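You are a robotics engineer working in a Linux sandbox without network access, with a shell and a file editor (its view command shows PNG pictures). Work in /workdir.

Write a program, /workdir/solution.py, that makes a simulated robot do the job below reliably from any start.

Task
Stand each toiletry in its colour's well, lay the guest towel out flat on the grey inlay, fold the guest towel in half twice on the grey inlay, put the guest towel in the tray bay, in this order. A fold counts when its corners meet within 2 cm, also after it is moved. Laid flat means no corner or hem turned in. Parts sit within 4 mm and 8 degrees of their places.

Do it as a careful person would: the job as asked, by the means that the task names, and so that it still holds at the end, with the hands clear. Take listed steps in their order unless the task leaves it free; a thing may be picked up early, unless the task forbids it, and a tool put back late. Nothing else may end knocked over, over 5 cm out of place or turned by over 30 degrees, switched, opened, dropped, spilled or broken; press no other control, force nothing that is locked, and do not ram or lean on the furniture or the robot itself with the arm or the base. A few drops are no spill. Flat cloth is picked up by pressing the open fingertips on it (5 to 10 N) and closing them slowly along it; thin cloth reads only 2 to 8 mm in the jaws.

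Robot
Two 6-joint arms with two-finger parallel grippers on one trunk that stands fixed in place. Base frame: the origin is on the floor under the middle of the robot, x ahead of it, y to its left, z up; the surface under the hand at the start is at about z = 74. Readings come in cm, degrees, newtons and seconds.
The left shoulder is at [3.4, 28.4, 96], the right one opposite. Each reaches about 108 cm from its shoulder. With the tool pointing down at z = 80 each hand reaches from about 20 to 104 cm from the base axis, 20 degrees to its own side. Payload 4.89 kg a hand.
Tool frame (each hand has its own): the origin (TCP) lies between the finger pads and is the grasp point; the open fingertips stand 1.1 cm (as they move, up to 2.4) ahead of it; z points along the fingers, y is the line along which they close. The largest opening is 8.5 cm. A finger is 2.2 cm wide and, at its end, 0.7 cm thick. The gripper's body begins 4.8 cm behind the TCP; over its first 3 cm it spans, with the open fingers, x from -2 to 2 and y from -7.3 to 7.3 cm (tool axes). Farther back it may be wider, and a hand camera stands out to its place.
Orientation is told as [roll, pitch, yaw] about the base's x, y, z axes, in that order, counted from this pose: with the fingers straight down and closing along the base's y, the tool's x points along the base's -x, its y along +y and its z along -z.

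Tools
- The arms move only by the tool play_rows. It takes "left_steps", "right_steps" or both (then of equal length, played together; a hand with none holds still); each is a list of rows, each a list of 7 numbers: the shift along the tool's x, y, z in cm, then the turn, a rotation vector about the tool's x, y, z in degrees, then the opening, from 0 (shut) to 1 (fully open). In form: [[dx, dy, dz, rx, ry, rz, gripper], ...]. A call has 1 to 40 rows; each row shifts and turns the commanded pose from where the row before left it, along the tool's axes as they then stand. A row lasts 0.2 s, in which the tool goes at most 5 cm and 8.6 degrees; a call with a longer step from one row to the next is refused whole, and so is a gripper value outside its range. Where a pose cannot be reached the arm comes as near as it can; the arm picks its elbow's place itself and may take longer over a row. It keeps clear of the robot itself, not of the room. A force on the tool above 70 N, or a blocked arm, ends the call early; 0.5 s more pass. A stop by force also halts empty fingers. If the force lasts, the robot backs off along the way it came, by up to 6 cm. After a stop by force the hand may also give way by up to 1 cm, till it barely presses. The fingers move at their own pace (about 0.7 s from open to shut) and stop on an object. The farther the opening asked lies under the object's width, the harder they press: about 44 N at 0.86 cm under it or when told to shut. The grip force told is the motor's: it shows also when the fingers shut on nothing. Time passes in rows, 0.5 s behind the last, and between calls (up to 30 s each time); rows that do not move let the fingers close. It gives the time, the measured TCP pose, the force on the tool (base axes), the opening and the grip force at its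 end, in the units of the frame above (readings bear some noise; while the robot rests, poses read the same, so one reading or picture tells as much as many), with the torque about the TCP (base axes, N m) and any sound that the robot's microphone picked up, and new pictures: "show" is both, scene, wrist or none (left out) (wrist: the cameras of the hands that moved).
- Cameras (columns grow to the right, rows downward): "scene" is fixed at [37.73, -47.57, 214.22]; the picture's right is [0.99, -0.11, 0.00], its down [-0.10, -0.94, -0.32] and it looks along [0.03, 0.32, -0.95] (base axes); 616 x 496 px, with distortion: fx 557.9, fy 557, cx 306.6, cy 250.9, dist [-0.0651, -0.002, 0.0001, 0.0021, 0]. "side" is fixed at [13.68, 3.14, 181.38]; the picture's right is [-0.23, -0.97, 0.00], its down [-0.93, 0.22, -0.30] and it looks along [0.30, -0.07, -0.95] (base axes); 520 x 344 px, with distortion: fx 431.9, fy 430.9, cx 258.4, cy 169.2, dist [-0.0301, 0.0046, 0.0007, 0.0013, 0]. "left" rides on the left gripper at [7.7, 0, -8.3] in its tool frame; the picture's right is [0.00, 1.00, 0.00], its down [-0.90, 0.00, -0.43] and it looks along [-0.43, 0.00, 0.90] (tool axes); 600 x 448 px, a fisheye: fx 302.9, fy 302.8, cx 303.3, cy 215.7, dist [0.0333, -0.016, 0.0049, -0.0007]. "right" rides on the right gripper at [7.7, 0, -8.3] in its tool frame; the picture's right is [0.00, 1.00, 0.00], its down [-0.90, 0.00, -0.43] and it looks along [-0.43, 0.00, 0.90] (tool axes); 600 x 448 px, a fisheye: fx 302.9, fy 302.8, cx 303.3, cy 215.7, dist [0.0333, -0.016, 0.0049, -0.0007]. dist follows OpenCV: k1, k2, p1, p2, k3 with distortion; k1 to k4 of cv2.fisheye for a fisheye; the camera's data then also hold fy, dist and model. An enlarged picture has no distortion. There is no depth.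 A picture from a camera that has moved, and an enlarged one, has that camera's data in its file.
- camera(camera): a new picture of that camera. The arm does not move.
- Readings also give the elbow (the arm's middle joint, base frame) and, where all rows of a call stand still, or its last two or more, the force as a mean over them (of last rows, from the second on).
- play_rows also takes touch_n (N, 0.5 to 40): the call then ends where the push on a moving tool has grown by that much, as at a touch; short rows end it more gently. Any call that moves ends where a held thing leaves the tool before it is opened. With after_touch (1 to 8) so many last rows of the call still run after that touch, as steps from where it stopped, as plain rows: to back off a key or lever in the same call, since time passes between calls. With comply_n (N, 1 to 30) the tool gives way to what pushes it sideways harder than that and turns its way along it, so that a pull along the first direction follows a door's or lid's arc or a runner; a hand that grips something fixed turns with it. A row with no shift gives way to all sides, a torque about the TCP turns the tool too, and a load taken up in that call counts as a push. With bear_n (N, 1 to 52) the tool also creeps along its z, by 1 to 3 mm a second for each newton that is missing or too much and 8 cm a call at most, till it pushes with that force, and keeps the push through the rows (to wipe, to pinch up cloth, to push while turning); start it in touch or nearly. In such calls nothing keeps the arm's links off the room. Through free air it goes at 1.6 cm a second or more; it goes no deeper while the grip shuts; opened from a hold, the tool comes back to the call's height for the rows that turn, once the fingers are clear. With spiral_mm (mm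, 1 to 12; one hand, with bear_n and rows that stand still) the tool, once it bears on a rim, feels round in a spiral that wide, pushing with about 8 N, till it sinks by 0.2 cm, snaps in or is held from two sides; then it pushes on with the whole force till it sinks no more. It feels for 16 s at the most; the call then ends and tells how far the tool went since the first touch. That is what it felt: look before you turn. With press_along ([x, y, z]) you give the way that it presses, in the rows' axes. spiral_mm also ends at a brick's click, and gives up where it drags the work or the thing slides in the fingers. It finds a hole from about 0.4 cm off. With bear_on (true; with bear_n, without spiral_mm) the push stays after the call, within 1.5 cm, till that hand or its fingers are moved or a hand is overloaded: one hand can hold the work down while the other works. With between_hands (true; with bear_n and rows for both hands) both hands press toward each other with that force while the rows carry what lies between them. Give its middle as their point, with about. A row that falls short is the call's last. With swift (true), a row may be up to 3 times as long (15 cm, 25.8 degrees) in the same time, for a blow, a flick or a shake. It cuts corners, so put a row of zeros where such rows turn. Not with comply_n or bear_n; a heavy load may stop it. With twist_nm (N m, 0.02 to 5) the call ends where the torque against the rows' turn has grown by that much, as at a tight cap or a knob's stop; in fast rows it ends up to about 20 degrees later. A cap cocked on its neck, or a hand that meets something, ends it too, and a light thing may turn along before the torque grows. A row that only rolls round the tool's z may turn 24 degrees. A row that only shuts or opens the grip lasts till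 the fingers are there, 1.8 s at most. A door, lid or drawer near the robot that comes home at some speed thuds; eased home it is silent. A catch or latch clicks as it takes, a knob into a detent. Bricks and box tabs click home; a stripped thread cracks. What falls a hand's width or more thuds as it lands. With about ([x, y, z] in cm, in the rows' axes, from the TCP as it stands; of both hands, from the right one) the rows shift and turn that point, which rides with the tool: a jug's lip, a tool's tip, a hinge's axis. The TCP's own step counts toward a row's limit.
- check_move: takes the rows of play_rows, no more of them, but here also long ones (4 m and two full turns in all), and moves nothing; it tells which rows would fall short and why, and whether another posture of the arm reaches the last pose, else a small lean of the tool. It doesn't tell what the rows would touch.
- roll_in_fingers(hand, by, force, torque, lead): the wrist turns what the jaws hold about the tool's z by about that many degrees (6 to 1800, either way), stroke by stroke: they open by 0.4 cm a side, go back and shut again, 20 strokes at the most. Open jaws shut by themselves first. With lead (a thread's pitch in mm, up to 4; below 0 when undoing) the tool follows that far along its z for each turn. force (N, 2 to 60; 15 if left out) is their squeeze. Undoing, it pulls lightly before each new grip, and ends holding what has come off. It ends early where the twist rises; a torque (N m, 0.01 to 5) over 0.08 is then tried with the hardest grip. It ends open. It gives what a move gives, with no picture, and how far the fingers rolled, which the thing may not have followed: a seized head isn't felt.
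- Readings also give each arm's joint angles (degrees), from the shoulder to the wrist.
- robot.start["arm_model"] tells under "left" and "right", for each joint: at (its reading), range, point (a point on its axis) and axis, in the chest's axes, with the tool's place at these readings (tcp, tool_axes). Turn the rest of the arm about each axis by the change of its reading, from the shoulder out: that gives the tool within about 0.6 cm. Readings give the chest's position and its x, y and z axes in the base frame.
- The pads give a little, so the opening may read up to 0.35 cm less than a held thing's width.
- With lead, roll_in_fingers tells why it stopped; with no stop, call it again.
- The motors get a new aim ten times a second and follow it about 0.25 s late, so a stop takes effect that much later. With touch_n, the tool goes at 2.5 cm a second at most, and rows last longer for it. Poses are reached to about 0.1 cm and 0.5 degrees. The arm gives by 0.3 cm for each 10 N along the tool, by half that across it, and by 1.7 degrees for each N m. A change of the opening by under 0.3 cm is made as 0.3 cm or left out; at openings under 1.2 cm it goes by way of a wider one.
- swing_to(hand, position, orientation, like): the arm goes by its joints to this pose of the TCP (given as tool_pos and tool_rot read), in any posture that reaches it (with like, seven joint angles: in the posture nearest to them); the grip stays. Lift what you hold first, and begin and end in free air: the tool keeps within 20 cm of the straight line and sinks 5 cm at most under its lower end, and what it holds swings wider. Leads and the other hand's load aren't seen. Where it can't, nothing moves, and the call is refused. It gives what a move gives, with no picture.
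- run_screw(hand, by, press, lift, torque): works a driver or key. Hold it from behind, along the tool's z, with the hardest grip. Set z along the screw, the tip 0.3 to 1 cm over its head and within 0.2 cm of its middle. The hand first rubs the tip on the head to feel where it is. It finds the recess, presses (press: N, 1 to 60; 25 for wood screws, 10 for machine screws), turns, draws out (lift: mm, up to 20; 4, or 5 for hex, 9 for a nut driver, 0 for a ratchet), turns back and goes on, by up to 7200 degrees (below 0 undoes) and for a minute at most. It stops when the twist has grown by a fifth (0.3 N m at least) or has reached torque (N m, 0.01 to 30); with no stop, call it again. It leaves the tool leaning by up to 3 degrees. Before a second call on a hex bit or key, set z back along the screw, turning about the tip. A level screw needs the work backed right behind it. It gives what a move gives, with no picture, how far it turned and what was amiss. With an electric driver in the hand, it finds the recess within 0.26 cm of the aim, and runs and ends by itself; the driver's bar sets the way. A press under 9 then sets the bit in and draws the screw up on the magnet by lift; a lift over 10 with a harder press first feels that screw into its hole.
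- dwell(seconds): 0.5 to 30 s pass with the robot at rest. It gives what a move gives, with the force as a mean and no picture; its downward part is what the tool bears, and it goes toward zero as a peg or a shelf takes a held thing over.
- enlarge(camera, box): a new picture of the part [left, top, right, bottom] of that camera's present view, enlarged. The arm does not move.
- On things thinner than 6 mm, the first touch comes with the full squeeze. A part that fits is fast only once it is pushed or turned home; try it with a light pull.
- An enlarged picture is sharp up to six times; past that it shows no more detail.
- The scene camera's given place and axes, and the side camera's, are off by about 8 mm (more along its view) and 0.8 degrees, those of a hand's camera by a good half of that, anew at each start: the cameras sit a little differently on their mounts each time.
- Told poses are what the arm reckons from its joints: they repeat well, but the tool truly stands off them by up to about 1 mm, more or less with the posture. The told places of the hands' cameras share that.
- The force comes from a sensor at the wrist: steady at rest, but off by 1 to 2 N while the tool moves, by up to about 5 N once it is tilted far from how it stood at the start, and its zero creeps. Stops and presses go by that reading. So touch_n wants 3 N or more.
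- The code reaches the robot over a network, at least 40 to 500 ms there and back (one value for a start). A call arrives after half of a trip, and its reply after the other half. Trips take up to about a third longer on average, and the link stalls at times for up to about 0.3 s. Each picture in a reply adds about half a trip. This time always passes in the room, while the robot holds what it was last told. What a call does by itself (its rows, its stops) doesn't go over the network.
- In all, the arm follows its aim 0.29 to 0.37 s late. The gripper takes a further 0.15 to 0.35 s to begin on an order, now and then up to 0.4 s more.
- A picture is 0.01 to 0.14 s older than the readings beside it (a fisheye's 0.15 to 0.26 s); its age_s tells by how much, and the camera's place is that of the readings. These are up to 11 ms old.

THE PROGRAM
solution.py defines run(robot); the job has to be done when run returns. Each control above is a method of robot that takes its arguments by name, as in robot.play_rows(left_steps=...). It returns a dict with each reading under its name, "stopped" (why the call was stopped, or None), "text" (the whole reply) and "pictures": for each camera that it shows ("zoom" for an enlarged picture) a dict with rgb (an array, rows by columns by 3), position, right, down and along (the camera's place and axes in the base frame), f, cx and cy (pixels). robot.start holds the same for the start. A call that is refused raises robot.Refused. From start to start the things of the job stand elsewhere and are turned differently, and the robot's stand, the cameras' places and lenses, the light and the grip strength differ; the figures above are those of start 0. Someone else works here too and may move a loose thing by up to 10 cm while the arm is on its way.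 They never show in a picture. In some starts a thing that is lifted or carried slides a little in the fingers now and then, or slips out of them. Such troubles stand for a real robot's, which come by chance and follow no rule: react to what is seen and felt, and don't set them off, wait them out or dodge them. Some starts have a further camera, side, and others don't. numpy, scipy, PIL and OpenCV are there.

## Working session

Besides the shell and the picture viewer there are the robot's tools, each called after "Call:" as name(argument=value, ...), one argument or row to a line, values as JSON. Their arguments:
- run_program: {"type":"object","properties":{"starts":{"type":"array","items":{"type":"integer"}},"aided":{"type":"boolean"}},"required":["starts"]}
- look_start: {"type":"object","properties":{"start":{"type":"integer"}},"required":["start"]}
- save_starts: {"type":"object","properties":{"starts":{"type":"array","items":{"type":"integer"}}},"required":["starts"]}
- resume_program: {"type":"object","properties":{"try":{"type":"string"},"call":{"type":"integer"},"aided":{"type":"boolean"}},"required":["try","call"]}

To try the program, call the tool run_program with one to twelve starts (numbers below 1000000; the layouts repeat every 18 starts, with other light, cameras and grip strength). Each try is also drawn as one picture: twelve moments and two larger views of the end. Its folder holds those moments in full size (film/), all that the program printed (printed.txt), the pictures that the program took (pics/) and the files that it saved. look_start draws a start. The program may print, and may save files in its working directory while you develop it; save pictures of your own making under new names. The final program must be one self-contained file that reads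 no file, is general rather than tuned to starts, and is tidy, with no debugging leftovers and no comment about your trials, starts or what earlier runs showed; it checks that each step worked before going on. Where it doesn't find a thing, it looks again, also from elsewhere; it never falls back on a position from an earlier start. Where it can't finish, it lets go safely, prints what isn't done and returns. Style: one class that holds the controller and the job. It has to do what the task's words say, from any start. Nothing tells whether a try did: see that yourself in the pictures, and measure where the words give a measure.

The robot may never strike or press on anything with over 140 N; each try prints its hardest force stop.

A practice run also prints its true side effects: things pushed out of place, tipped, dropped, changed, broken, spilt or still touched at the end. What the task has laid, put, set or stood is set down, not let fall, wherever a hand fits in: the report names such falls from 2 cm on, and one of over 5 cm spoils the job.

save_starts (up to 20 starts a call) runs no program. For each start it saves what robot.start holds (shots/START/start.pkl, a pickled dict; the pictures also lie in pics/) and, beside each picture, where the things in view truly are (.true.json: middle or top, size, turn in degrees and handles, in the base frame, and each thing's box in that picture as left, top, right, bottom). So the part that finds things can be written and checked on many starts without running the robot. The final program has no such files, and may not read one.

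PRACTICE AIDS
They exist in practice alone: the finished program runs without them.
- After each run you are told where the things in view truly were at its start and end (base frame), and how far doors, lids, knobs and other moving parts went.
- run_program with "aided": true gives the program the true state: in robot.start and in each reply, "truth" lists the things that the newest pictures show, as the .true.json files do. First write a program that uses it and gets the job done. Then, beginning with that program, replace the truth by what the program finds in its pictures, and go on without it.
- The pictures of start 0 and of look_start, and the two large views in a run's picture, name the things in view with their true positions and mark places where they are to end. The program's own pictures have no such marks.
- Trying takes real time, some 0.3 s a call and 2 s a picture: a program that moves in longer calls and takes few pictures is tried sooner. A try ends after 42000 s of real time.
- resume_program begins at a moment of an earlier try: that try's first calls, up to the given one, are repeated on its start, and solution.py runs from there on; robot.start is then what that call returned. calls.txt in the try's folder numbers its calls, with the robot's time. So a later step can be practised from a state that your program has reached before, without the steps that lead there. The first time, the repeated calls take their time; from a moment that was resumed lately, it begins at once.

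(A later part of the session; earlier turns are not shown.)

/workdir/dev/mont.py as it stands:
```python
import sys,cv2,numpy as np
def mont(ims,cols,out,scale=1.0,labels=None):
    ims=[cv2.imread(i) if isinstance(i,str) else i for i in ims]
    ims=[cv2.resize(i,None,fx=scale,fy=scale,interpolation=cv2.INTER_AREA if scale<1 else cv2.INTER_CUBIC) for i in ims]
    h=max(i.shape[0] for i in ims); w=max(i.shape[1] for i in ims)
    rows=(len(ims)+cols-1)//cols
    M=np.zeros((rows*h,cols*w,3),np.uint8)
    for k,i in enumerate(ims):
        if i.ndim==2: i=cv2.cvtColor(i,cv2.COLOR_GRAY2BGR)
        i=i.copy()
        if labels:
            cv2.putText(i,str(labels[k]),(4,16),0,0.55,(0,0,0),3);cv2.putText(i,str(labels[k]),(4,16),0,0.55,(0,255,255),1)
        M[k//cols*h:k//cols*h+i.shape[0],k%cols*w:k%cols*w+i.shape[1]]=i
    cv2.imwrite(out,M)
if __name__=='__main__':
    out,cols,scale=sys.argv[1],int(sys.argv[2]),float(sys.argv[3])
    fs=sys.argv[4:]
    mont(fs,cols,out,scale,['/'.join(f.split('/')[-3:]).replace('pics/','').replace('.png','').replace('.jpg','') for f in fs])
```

View /workdir/view/a.jpg

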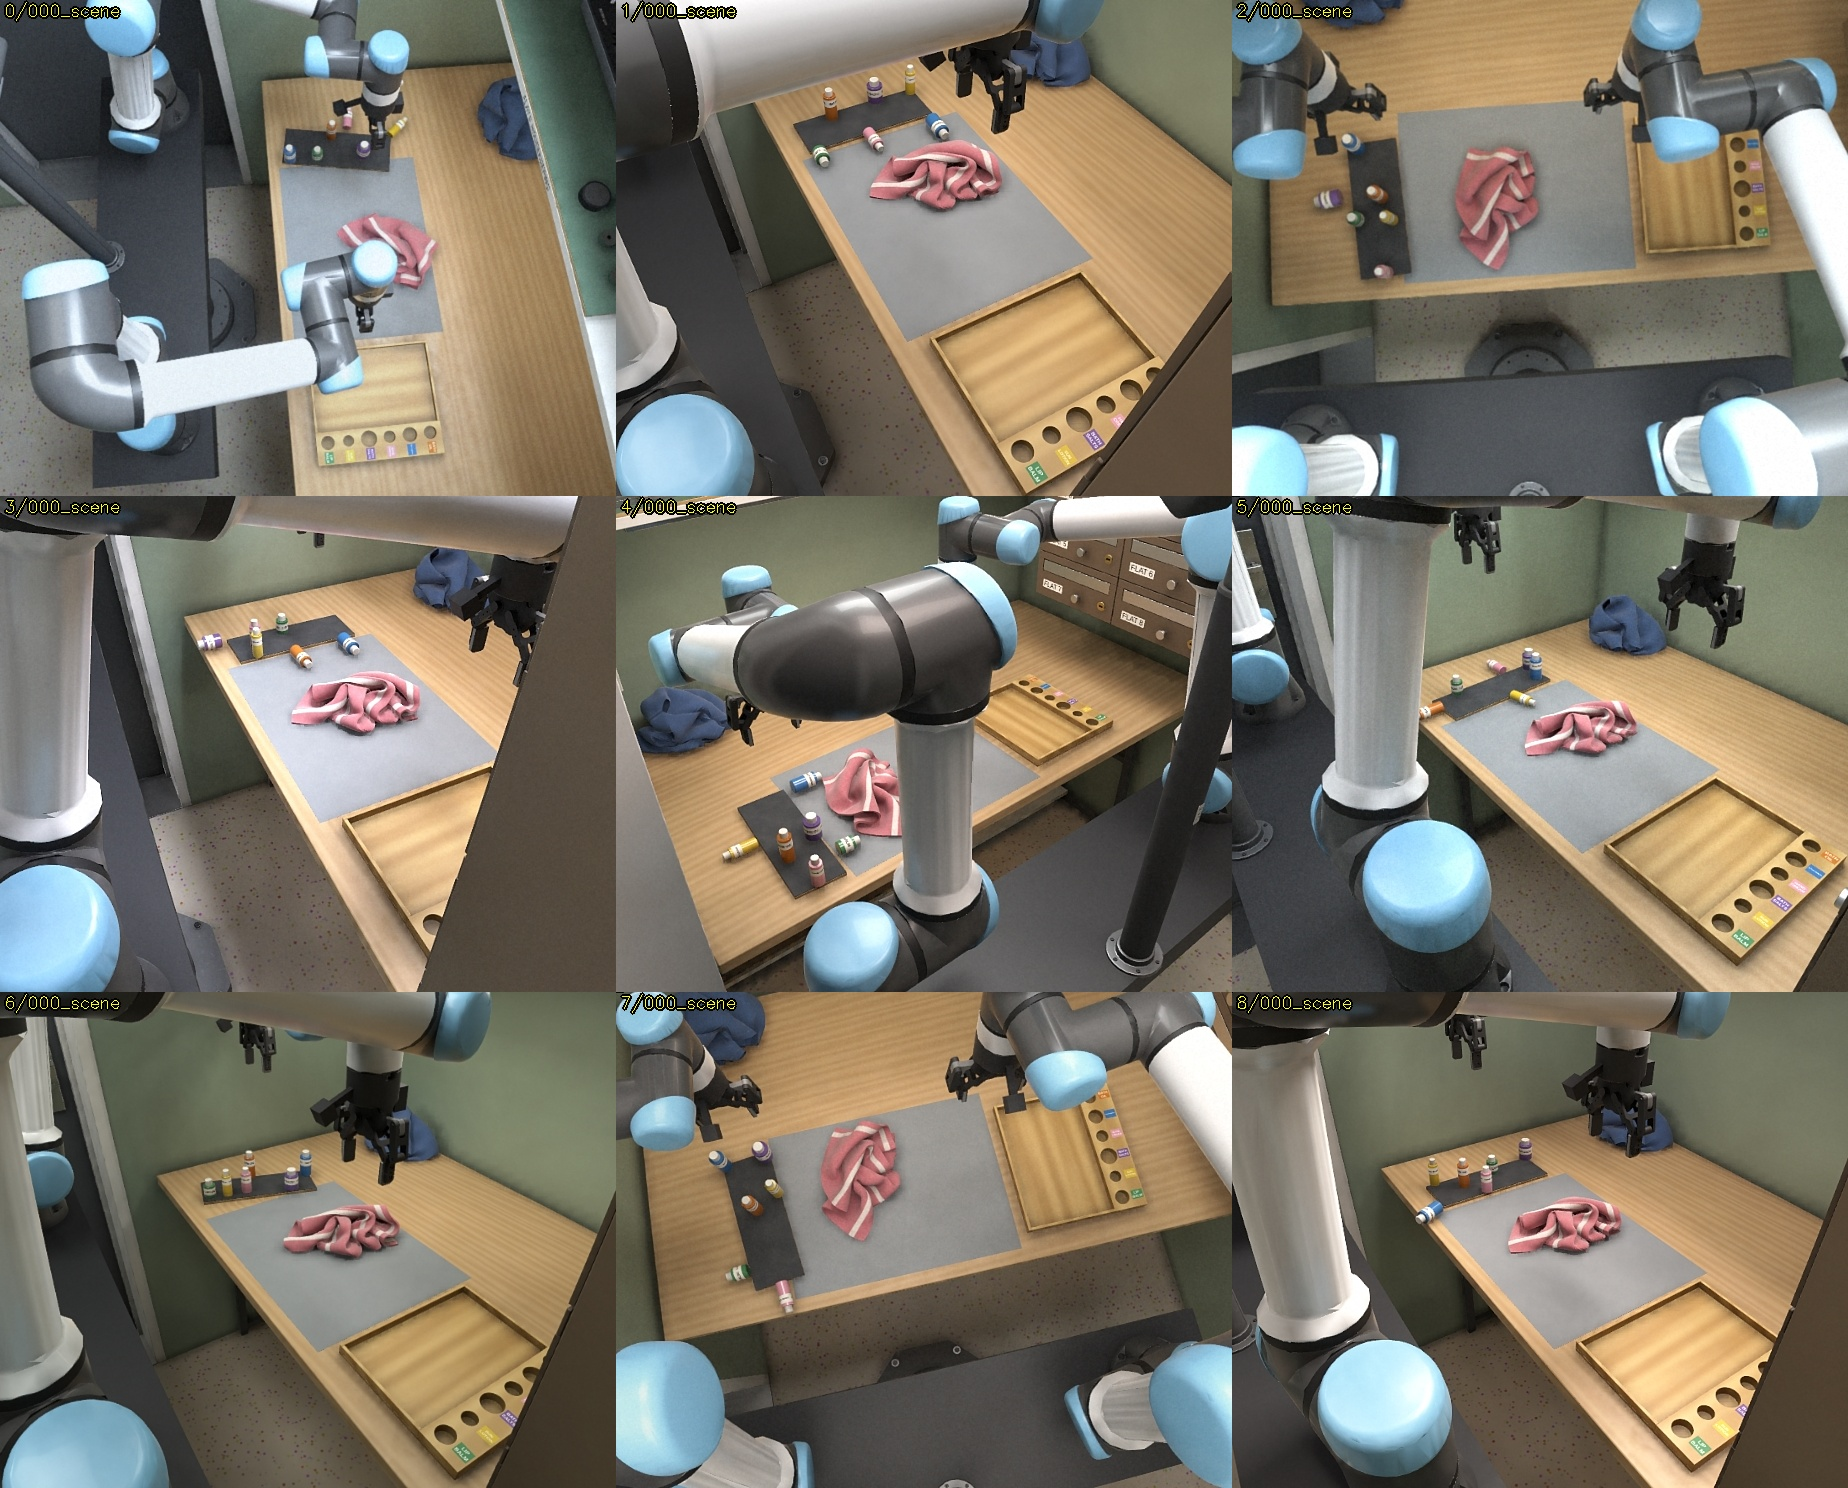

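View /workdir/view/b.jpg

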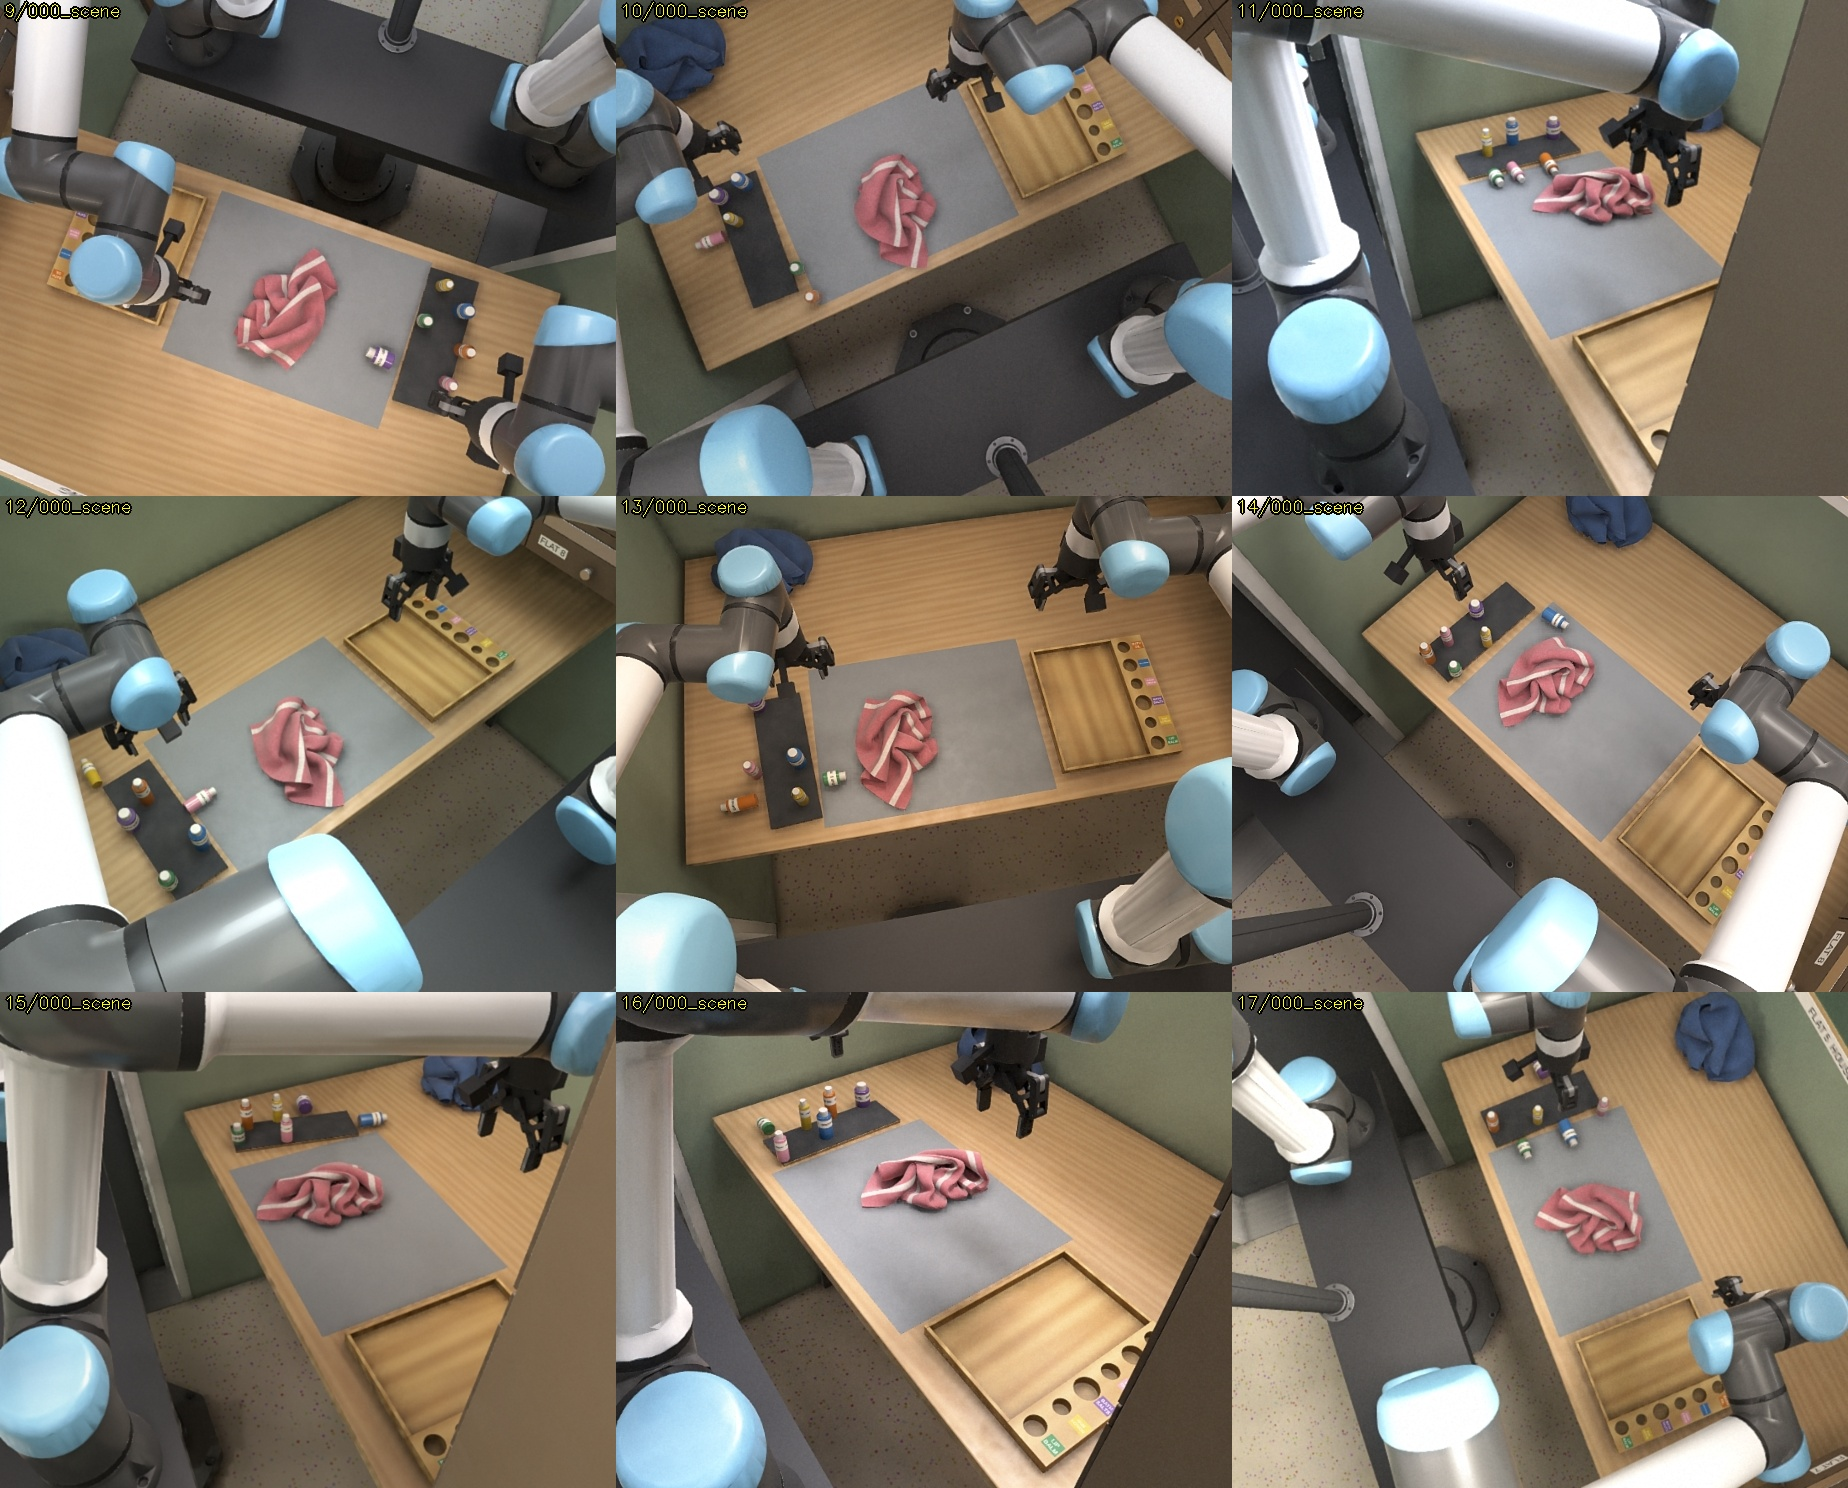

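```bash
cd /workdir; cat > dev/truth.py <<'E'
import json,glob,pickle
def truth(s):
    T={}
    for f in glob.glob(f'/workdir/shots/{s}/pics/*.true.json'):
        for t in json.load(open(f))['things']:
            t=dict(t); t.pop('box',None); T[t['name']]=t
    return T
def start(s): return pickle.load(open(f'/workdir/shots/{s}/start.pkl','rb'))
E
cd dev; python3 -c "
from truth import *
names={}
for s in range(18):
    T=truth(s); d=start(s)
    print(s,'L',d['left_tool_pos'],'R',d['right_tool_pos'],d['right_tool_rot'],'chest',d['chest position'])
    print('   inlay',T['grey inlay']['top'],T['grey inlay']['yaw'],'tray',T['bath tray']['centre'],T['bath tray']['yaw'],'board',T['work board']['centre'],T['work board']['yaw'])
    print('   ',' | '.join('%s %s %s'%(n.split()[1][:4],t['centre'],('LY%d'%t['yaw']) if t['tilt']>5 else '') for n,t in sorted(T.items()) if any(k in n for k in ('flask','jar','pot'))))
    print('   towel',T['guest towel']['own_corners'],T['guest towel']['top_z'],T['guest towel']['lies_open'])
    for n,t in T.items(): names.setdefault(n,[]).append((s,t))
for n,l in names.items(): print(n,len(l),set(str(t.get('size')) for s,t in l), l[0] if len(l)<18 else '')
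"
```

```text
0 L [59.42, 18.13, 101.44] R [51.69, -21.71, 99.08] [0.0, 0.0, 0.1] chest [-0.01, -0.0, 96.0]
   inlay [56.0, -1.0, 74.0] -90.0 tray [55.0, -41.5, 75.1] -90.0 board [53.7, 27.9, 74.4] -100.0
    oil [52.5, 32.1, 78.7]  | salt [60.8, 25.8, 77.7]  | crea [57.9, 37.6, 75.3] LY169 | balm [47.9, 25.9, 77.3]  | flas [40.3, 25.9, 78.4]  | loti [71.9, 33.4, 75.2] LY-48
   towel [[61.4, -2.0, 74.3], [70.0, -14.5, 74.3], [75.3, -4.3, 74.3], [50.8, 3.0, 74.3]] 80.9 0.27
1 L [63.23, 31.41, 101.55] R [53.77, -15.82, 107.53] [0.0, -0.1, 0.0] chest [-0.0, 0.01, 95.99]
   inlay [56.0, -1.0, 74.0] -90.0 tray [55.0, -41.5, 75.1] -90.0 board [54.2, 30.5, 74.4] -90.0
    oil [47.9, 33.9, 78.7]  | salt [59.6, 35.8, 77.7]  | crea [52.9, 21.6, 75.3] LY0 | balm [40.7, 21.4, 75.5] LY175 | flas [67.3, 19.0, 75.6] LY177 | loti [68.3, 34.6, 78.5] 
   towel [[56.9, 4.8, 74.3], [69.0, -3.5, 74.3], [69.6, 9.5, 74.3], [45.2, 7.0, 74.3]] 81.0 0.26
2 L [64.59, 24.77, 102.16] R [63.79, -21.22, 100.32] [0.0, 0.0, 0.0] chest [-0.01, -0.01, 96.01]
   inlay [56.0, -1.0, 74.0] -90.0 tray [55.0, -41.5, 75.1] -90.0 board [53.8, 28.8, 74.4] -86.0
    oil [56.0, 27.8, 78.7]  | salt [56.2, 39.4, 75.8] LY8 | crea [39.6, 27.2, 78.3]  | balm [51.3, 33.1, 77.3]  | flas [67.4, 32.8, 78.4]  | loti [50.9, 25.7, 78.5] 
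   towel [[50.7, 2.4, 74.3], [63.6, -4.8, 74.3], [65.9, 8.3, 74.3], [38.7, 3.6, 74.3]] 80.7 0.26
3 L [65.13, 33.42, 99.79] R [65.83, -26.57, 102.54] [0.0, 0.0, 0.0] chest [-0.02, -0.01, 96.01]
   inlay [61.0, 4.0, 74.0] -90.0 tray [60.0, -36.5, 75.1] -90.0 board [60.5, 34.8, 74.4] -90.0
    oil [58.7, 24.2, 75.4] LY-177 | salt [40.9, 39.1, 75.8] LY90 | crea [51.2, 34.6, 78.3]  | balm [59.4, 37.9, 77.3]  | flas [71.2, 24.3, 75.6] LY0 | loti [50.0, 30.0, 78.5] 
   towel [[59.4, 3.4, 74.3], [71.5, -4.9, 74.3], [73.5, 6.3, 74.3], [47.8, 4.5, 74.3]] 81.3 0.27
4 L [54.01, 28.79, 101.08] R [54.24, -14.07, 104.6] [0.0, -0.1, 0.0] chest [0.02, 0.01, 95.99]
   inlay [56.0, -1.0, 74.0] -90.0 tray [55.0, -41.5, 75.1] -90.0 board [53.6, 29.9, 74.4] -93.0
    oil [48.4, 32.6, 78.7]  | salt [51.1, 25.3, 77.7]  | crea [39.4, 30.8, 78.3]  | balm [44.1, 21.2, 75.5] LY-3 | flas [66.8, 18.4, 75.6] LY-2 | loti [56.3, 39.3, 75.2] LY-2
   towel [[51.8, 8.4, 74.3], [64.9, 1.2, 74.3], [66.8, 14.6, 74.3], [39.9, 9.5, 74.3]] 80.7 0.26
5 L [51.71, 21.65, 108.5] R [63.27, -26.8, 105.86] [0.0, 0.0, 0.0] chest [0.0, 0.0, 96.0]
   inlay [56.0, -6.0, 74.0] -90.0 tray [55.0, -46.5, 75.1] -90.0 board [55.6, 24.9, 74.4] -86.0
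    oil [36.8, 24.6, 75.4] LY94 | salt [70.2, 29.3, 77.7]  | crea [63.0, 35.0, 75.3] LY3 | balm [47.5, 29.2, 77.3]  | flas [68.2, 23.3, 78.4]  | loti [58.6, 15.8, 75.2] LY13
   towel [[58.0, -3.9, 74.3], [71.1, -11.1, 74.3], [73.1, 2.1, 74.3], [46.1, -3.0, 74.3]] 80.7 0.26
6 L [64.42, 41.28, 105.42] R [53.85, -15.5, 103.89] [0.0, -0.1, 0.1] chest [-0.02, 0.01, 96.0]
   inlay [61.0, 4.0, 74.0] -90.0 tray [60.0, -36.5, 75.1] -90.0 board [60.3, 36.4, 74.4] -107.0
    oil [60.7, 41.7, 78.7]  | salt [67.2, 30.2, 77.7]  | crea [56.3, 34.9, 78.3]  | balm [47.1, 37.7, 77.3]  | flas [74.7, 35.2, 78.4]  | loti [51.2, 35.8, 78.5] 
   towel [[63.0, 4.8, 74.3], [74.7, -4.0, 74.3], [78.5, 9.2, 74.3], [52.8, 7.7, 74.3]] 80.9 0.26
7 L [68.22, 24.51, 99.54] R [58.18, -20.17, 107.96] [0.0, 0.0, 0.0] chest [-0.0, 0.02, 95.99]
   inlay [56.0, -1.0, 74.0] -90.0 tray [55.0, -41.5, 75.1] -90.0 board [56.1, 28.0, 74.4] -84.0
    oil [58.3, 28.8, 78.7]  | salt [70.5, 25.0, 77.7]  | crea [37.8, 25.7, 75.3] LY96 | balm [45.0, 35.0, 75.5] LY-174 | flas [70.1, 34.3, 78.4]  | loti [61.1, 23.5, 78.5] 
   towel [[57.8, 4.7, 74.3], [69.3, -4.7, 74.3], [73.8, 8.1, 74.3], [46.2, 7.2, 74.3]] 81.0 0.26
8 L [49.38, 26.52, 108.03] R [53.12, -17.84, 105.78] [0.0, 0.0, 0.0] chest [-0.02, -0.01, 95.99]
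   inlay [56.0, -1.0, 74.0] -90.0 tray [55.0, -41.5, 75.1] -90.0 board [55.0, 30.5, 74.4] -90.0
    oil [48.4, 30.8, 78.7]  | salt [69.7, 35.8, 77.7]  | crea [52.1, 25.6, 78.3]  | balm [57.9, 33.4, 77.3]  | flas [35.2, 22.9, 75.6] LY-64 | loti [42.4, 35.7, 78.5] 
   towel [[56.2, 1.1, 74.3], [69.5, -5.1, 74.3], [69.2, 5.7, 74.3], [44.4, 1.1, 74.3]] 81.1 0.27
9 L [62.21, 29.81, 104.48] R [59.61, -21.61, 98.83] [0.0, -0.1, 0.0] chest [-0.01, -0.01, 96.01]
   inlay [56.0, -1.0, 74.0] -90.0 tray [55.0, -41.5, 75.1] -90.0 board [53.0, 29.8, 74.4] -88.0
    oil [53.2, 35.2, 78.7]  | salt [60.3, 19.1, 75.8] LY-5 | crea [60.8, 34.1, 78.3]  | balm [49.9, 25.7, 77.3]  | flas [45.3, 32.6, 78.4]  | loti [41.4, 27.0, 78.5] 
   towel [[54.3, -3.3, 74.4], [66.2, -12.3, 74.3], [69.7, 1.4, 74.3], [42.6, -1.8, 74.3]] 80.8 0.26
10 L [67.73, 26.94, 99.44] R [60.04, -20.49, 101.93] [0.0, 0.0, 0.0] chest [-0.0, 0.01, 96.01]
   inlay [56.0, -1.0, 74.0] -90.0 tray [55.0, -41.5, 75.1] -90.0 board [57.3, 31.5, 74.4] -93.0
    oil [39.2, 23.8, 77.8]  | salt [68.9, 34.5, 77.7]  | crea [60.9, 40.9, 75.3] LY-4 | balm [46.6, 24.8, 76.4]  | flas [69.6, 28.4, 78.4]  | loti [62.3, 33.4, 78.5] 
   towel [[46.6, -1.6, 74.3], [60.2, -7.7, 74.3], [58.3, 5.3, 74.3], [34.9, -1.5, 74.3]] 81.0 0.25
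11 L [57.63, 26.05, 106.19] R [54.1, -29.81, 100.36] [0.0, 0.0, 0.0] chest [-0.0, 0.01, 96.0]
   inlay [56.0, -6.0, 74.0] -90.0 tray [55.0, -46.5, 75.1] -90.0 board [55.0, 25.5, 74.4] -90.0
    oil [59.4, 16.1, 75.4] LY-5 | salt [66.3, 28.8, 77.7]  | crea [50.8, 16.5, 75.3] LY0 | balm [45.6, 15.9, 75.5] LY-179 | flas [55.5, 30.5, 78.4]  | loti [47.6, 27.6, 78.5] 
   towel [[60.4, 0.3, 74.3], [72.1, -9.0, 74.3], [73.5, 3.2, 74.3], [48.8, 2.8, 74.3]] 81.3 0.27
12 L [59.83, 19.25, 100.91] R [55.38, -32.02, 101.34] [0.0, 0.0, 0.1] chest [0.01, -0.02, 96.0]
   inlay [61.0, -6.0, 74.0] -90.0 tray [60.0, -46.5, 75.1] -90.0 board [60.0, 25.5, 74.4] -90.0
    oil [66.5, 25.1, 78.7]  | salt [63.5, 30.2, 77.7]  | crea [59.8, 16.6, 75.3] LY-180 | balm [48.6, 30.3, 77.3]  | flas [51.7, 21.4, 78.4]  | loti [79.5, 31.4, 75.2] LY-93
   towel [[53.6, -6.6, 74.3], [66.1, -13.9, 74.3], [69.0, -1.7, 74.3], [41.6, -5.1, 74.3]] 81.0 0.26
13 L [59.17, 17.16, 99.2] R [63.66, -32.25, 103.98] [0.0, -0.1, 0.0] chest [0.0, -0.01, 96.0]
   inlay [56.0, -6.0, 74.0] -90.0 tray [55.0, -46.5, 75.1] -90.0 board [53.7, 25.7, 74.4] -86.0
    oil [44.8, 36.2, 75.4] LY-175 | salt [67.0, 30.7, 77.7]  | crea [51.2, 32.5, 77.4]  | balm [47.1, 15.4, 75.5] LY1 | flas [51.9, 22.7, 78.4]  | loti [43.4, 22.7, 78.5] 
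   towel [[49.7, 0.7, 74.3], [62.3, -6.8, 74.3], [65.1, 6.3, 74.3], [38.0, 1.9, 74.3]] 81.2 0.26
14 L [48.16, 28.71, 105.67] R [64.51, -25.25, 99.42] [0.0, 0.0, 0.1] chest [0.01, 0.01, 96.0]
   inlay [56.0, -1.0, 74.0] -90.0 tray [55.0, -41.5, 75.1] -90.0 board [55.3, 31.8, 74.4] -92.0
    oil [41.2, 34.3, 78.7]  | salt [58.1, 34.9, 77.7]  | crea [47.6, 34.4, 78.3]  | balm [43.2, 27.1, 77.3]  | flas [70.8, 19.2, 75.6] LY7 | loti [54.1, 27.2, 78.5] 
   towel [[53.4, 8.6, 74.3], [66.7, 2.4, 74.3], [66.3, 13.2, 74.3], [41.6, 8.6, 74.3]] 81.1 0.27
15 L [52.75, 18.92, 103.3] R [68.44, -32.88, 105.54] [0.0, 0.0, 0.0] chest [0.01, -0.0, 96.02]
   inlay [61.0, -6.0, 74.0] -90.0 tray [60.0, -46.5, 75.1] -90.0 board [61.4, 27.1, 74.4] -101.0
    oil [51.4, 32.5, 78.7]  | salt [68.0, 36.0, 75.8] LY166 | crea [58.1, 23.4, 78.3]  | balm [47.4, 27.6, 77.3]  | flas [80.4, 21.9, 75.6] LY80 | loti [59.3, 32.5, 78.5] 
   towel [[53.9, 0.1, 74.3], [67.1, -6.5, 74.3], [66.8, 4.1, 74.3], [42.0, 0.6, 74.3]] 81.1 0.27
16 L [51.8, 21.44, 99.99] R [62.09, -16.99, 99.77] [0.0, 0.1, 0.0] chest [0.02, 0.01, 96.02]
   inlay [56.0, -1.0, 74.0] -90.0 tray [55.0, -41.5, 75.1] -90.0 board [55.1, 30.5, 74.4] -89.0
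    oil [57.5, 35.6, 78.7]  | salt [66.3, 36.1, 77.7]  | crea [41.0, 26.2, 78.3]  | balm [42.7, 40.2, 75.5] LY3 | flas [52.6, 28.6, 78.4]  | loti [50.6, 34.5, 78.5] 
   towel [[58.9, 2.3, 74.3], [71.0, -5.9, 74.3], [74.4, 7.1, 74.3], [47.3, 3.6, 74.3]] 81.0 0.26
17 L [52.49, 19.65, 104.56] R [67.22, -33.04, 98.66] [0.0, 0.0, -0.1] chest [0.01, -0.01, 96.01]
   inlay [56.0, -1.0, 74.0] -90.0 tray [55.0, -41.5, 75.1] -90.0 board [54.2, 30.7, 74.4] -87.0
    oil [40.8, 29.7, 78.7]  | salt [58.3, 41.3, 75.8] LY-177 | crea [68.7, 24.2, 77.4]  | balm [46.1, 20.9, 75.5] LY0 | flas [58.1, 20.9, 75.6] LY3 | loti [52.1, 27.4, 78.5] 
   towel [[52.2, -1.5, 74.3], [62.2, -12.7, 74.3], [69.2, -0.1, 74.3], [41.4, 2.0, 74.3]] 80.7 0.27
bath oil flask 18 {'[2.8, 2.8, 7.6]'} 
mouthwash flask 18 {'[3.2, 3.2, 7.0]'} 
hand cream flask 18 {'[2.6, 2.6, 6.8]'} 
bath salts jar 18 {'[3.6, 3.6, 5.6]'} 
sun lotion flask 18 {'[2.4, 2.4, 7.2]'} 
lip balm pot 18 {'[3.0, 3.0, 4.8]'} 
guest towel 18 {'None'} 
grey inlay 18 {'[50.0, 38.0]'} 
tray bay 18 {'[18.8, 28.6]'} 
work board 18 {'[11.0, 30.0, 0.9]'} 
bath tray 18 {'[27.0, 30.0, 2.2]'} 
letter box lock of flat 7 2 {'None'} (0, {'name': 'letter box lock of flat 7', 'centre': [56.2, -66.0, 99.0], 'handles': [[56.4, -64.2, 99.0]], 'moves': 'turns', 'axis': [0.0, -1.0, 0.0], 'pivot': [56.4, -64.5, 99.0], 'now': 0.0, 'shut_open': [0.0, 90.0]})
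letter box door of flat 8 5 {'None'} (0, {'name': 'letter box door of flat 8', 'centre': [39.2, -64.6, 100.7], 'handles': [[36.9, -62.7, 99.0]], 'moves': 'turns', 'axis': [0.0, 0.0, -1.0], 'pivot': [52.5, -64.5, 95.4], 'now': 0.0, 'shut_open': [0.0, 88.0]})
letter box door of flat 7 11 {'None'} (2, {'name': 'letter box door of flat 7', 'centre': [66.2, -64.6, 100.7], 'handles': [[63.9, -62.7, 99.0]], 'moves': 'turns', 'axis': [0.0, 0.0, -1.0], 'pivot': [79.5, -64.5, 95.4], 'now': 0.0, 'shut_open': [0.0, 88.0]})
letter flap of flat 7 8 {'None'} (3, {'name': 'letter flap of flat 7', 'centre': [71.2, -59.6, 104.0], 'handles': [[71.2, -59.5, 103.4]], 'moves': 'turns', 'axis': [-1.0, 0.0, 0.0], 'pivot': [84.5, -59.6, 105.4], 'now': -0.0, 'shut_open': [0.0, 80.0]})
letter flap of flat 8 3 {'None'} (3, {'name': 'letter flap of flat 8', 'centre': [44.2, -59.6, 104.0], 'handles': [[44.2, -59.5, 103.4]], 'moves': 'turns', 'axis': [-1.0, 0.0, 0.0], 'pivot': [57.5, -59.6, 105.4], 'now': -0.0, 'shut_open': [0.0, 80.0]})
letter box door of flat 6 4 {'None'} (3, {'name': 'letter box door of flat 6', 'centre': [44.2, -59.6, 113.2], 'handles': [[41.9, -57.7, 111.5]], 'moves': 'turns', 'axis': [0.0, 0.0, -1.0], 'pivot': [57.5, -59.5, 107.9], 'now': 0.0, 'shut_open': [0.0, 88.0]})
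blue shorts 2 {'None'} (7, {'name': 'blue shorts', 'centre': [104.7, 33.4, 78.1], 'corners': [[108.3, 45.7, 74.2], [99.5, 42.1, 77.8], [99.5, 22.4, 75.6], [112.0, 21.0, 74.4]], 'top_z': 87.6, 'own_corners': [[98.9, 35.4, 74.2], [100.0, 24.0, 74.1], [110.4, 23.4, 74.2], [112.5, 36.2, 75.8]], 'lies_open': 0.15, 'neck': [106.1, 27.3, 74.1]})
letter box door of flat 5 2 {'None'} (13, {'name': 'letter box door of flat 5', 'centre': [66.2, -69.6, 113.2], 'handles': [[63.9, -67.7, 111.5]], 'moves': 'turns', 'axis': [0.0, 0.0, -1.0], 'pivot': [79.5, -69.5, 107.9], 'now': 0.0, 'shut_open': [0.0, 88.0]})
letter flap of flat 5 1 {'None'} (17, {'name': 'letter flap of flat 5', 'centre': [66.2, -64.6, 116.5], 'handles': [[66.2, -64.5, 115.9]], 'moves': 'turns', 'axis': [-1.0, 0.0, 0.0], 'pivot': [79.5, -64.6, 117.9], 'now': -0.0, 'shut_open': [0.0, 80.0]})
```

```bash
cd /workdir; python3 dev/mont.py view/a.jpg 3 1 shots/{1,3,5,6,7,8}/pics/000_left.png shots/{3,15,17}/pics/000_right.png; python3 dev/mont.py view/b.jpg 4 0.9 $(ls shots/*/pics/000_side.png)
```

```text
(no output)
```

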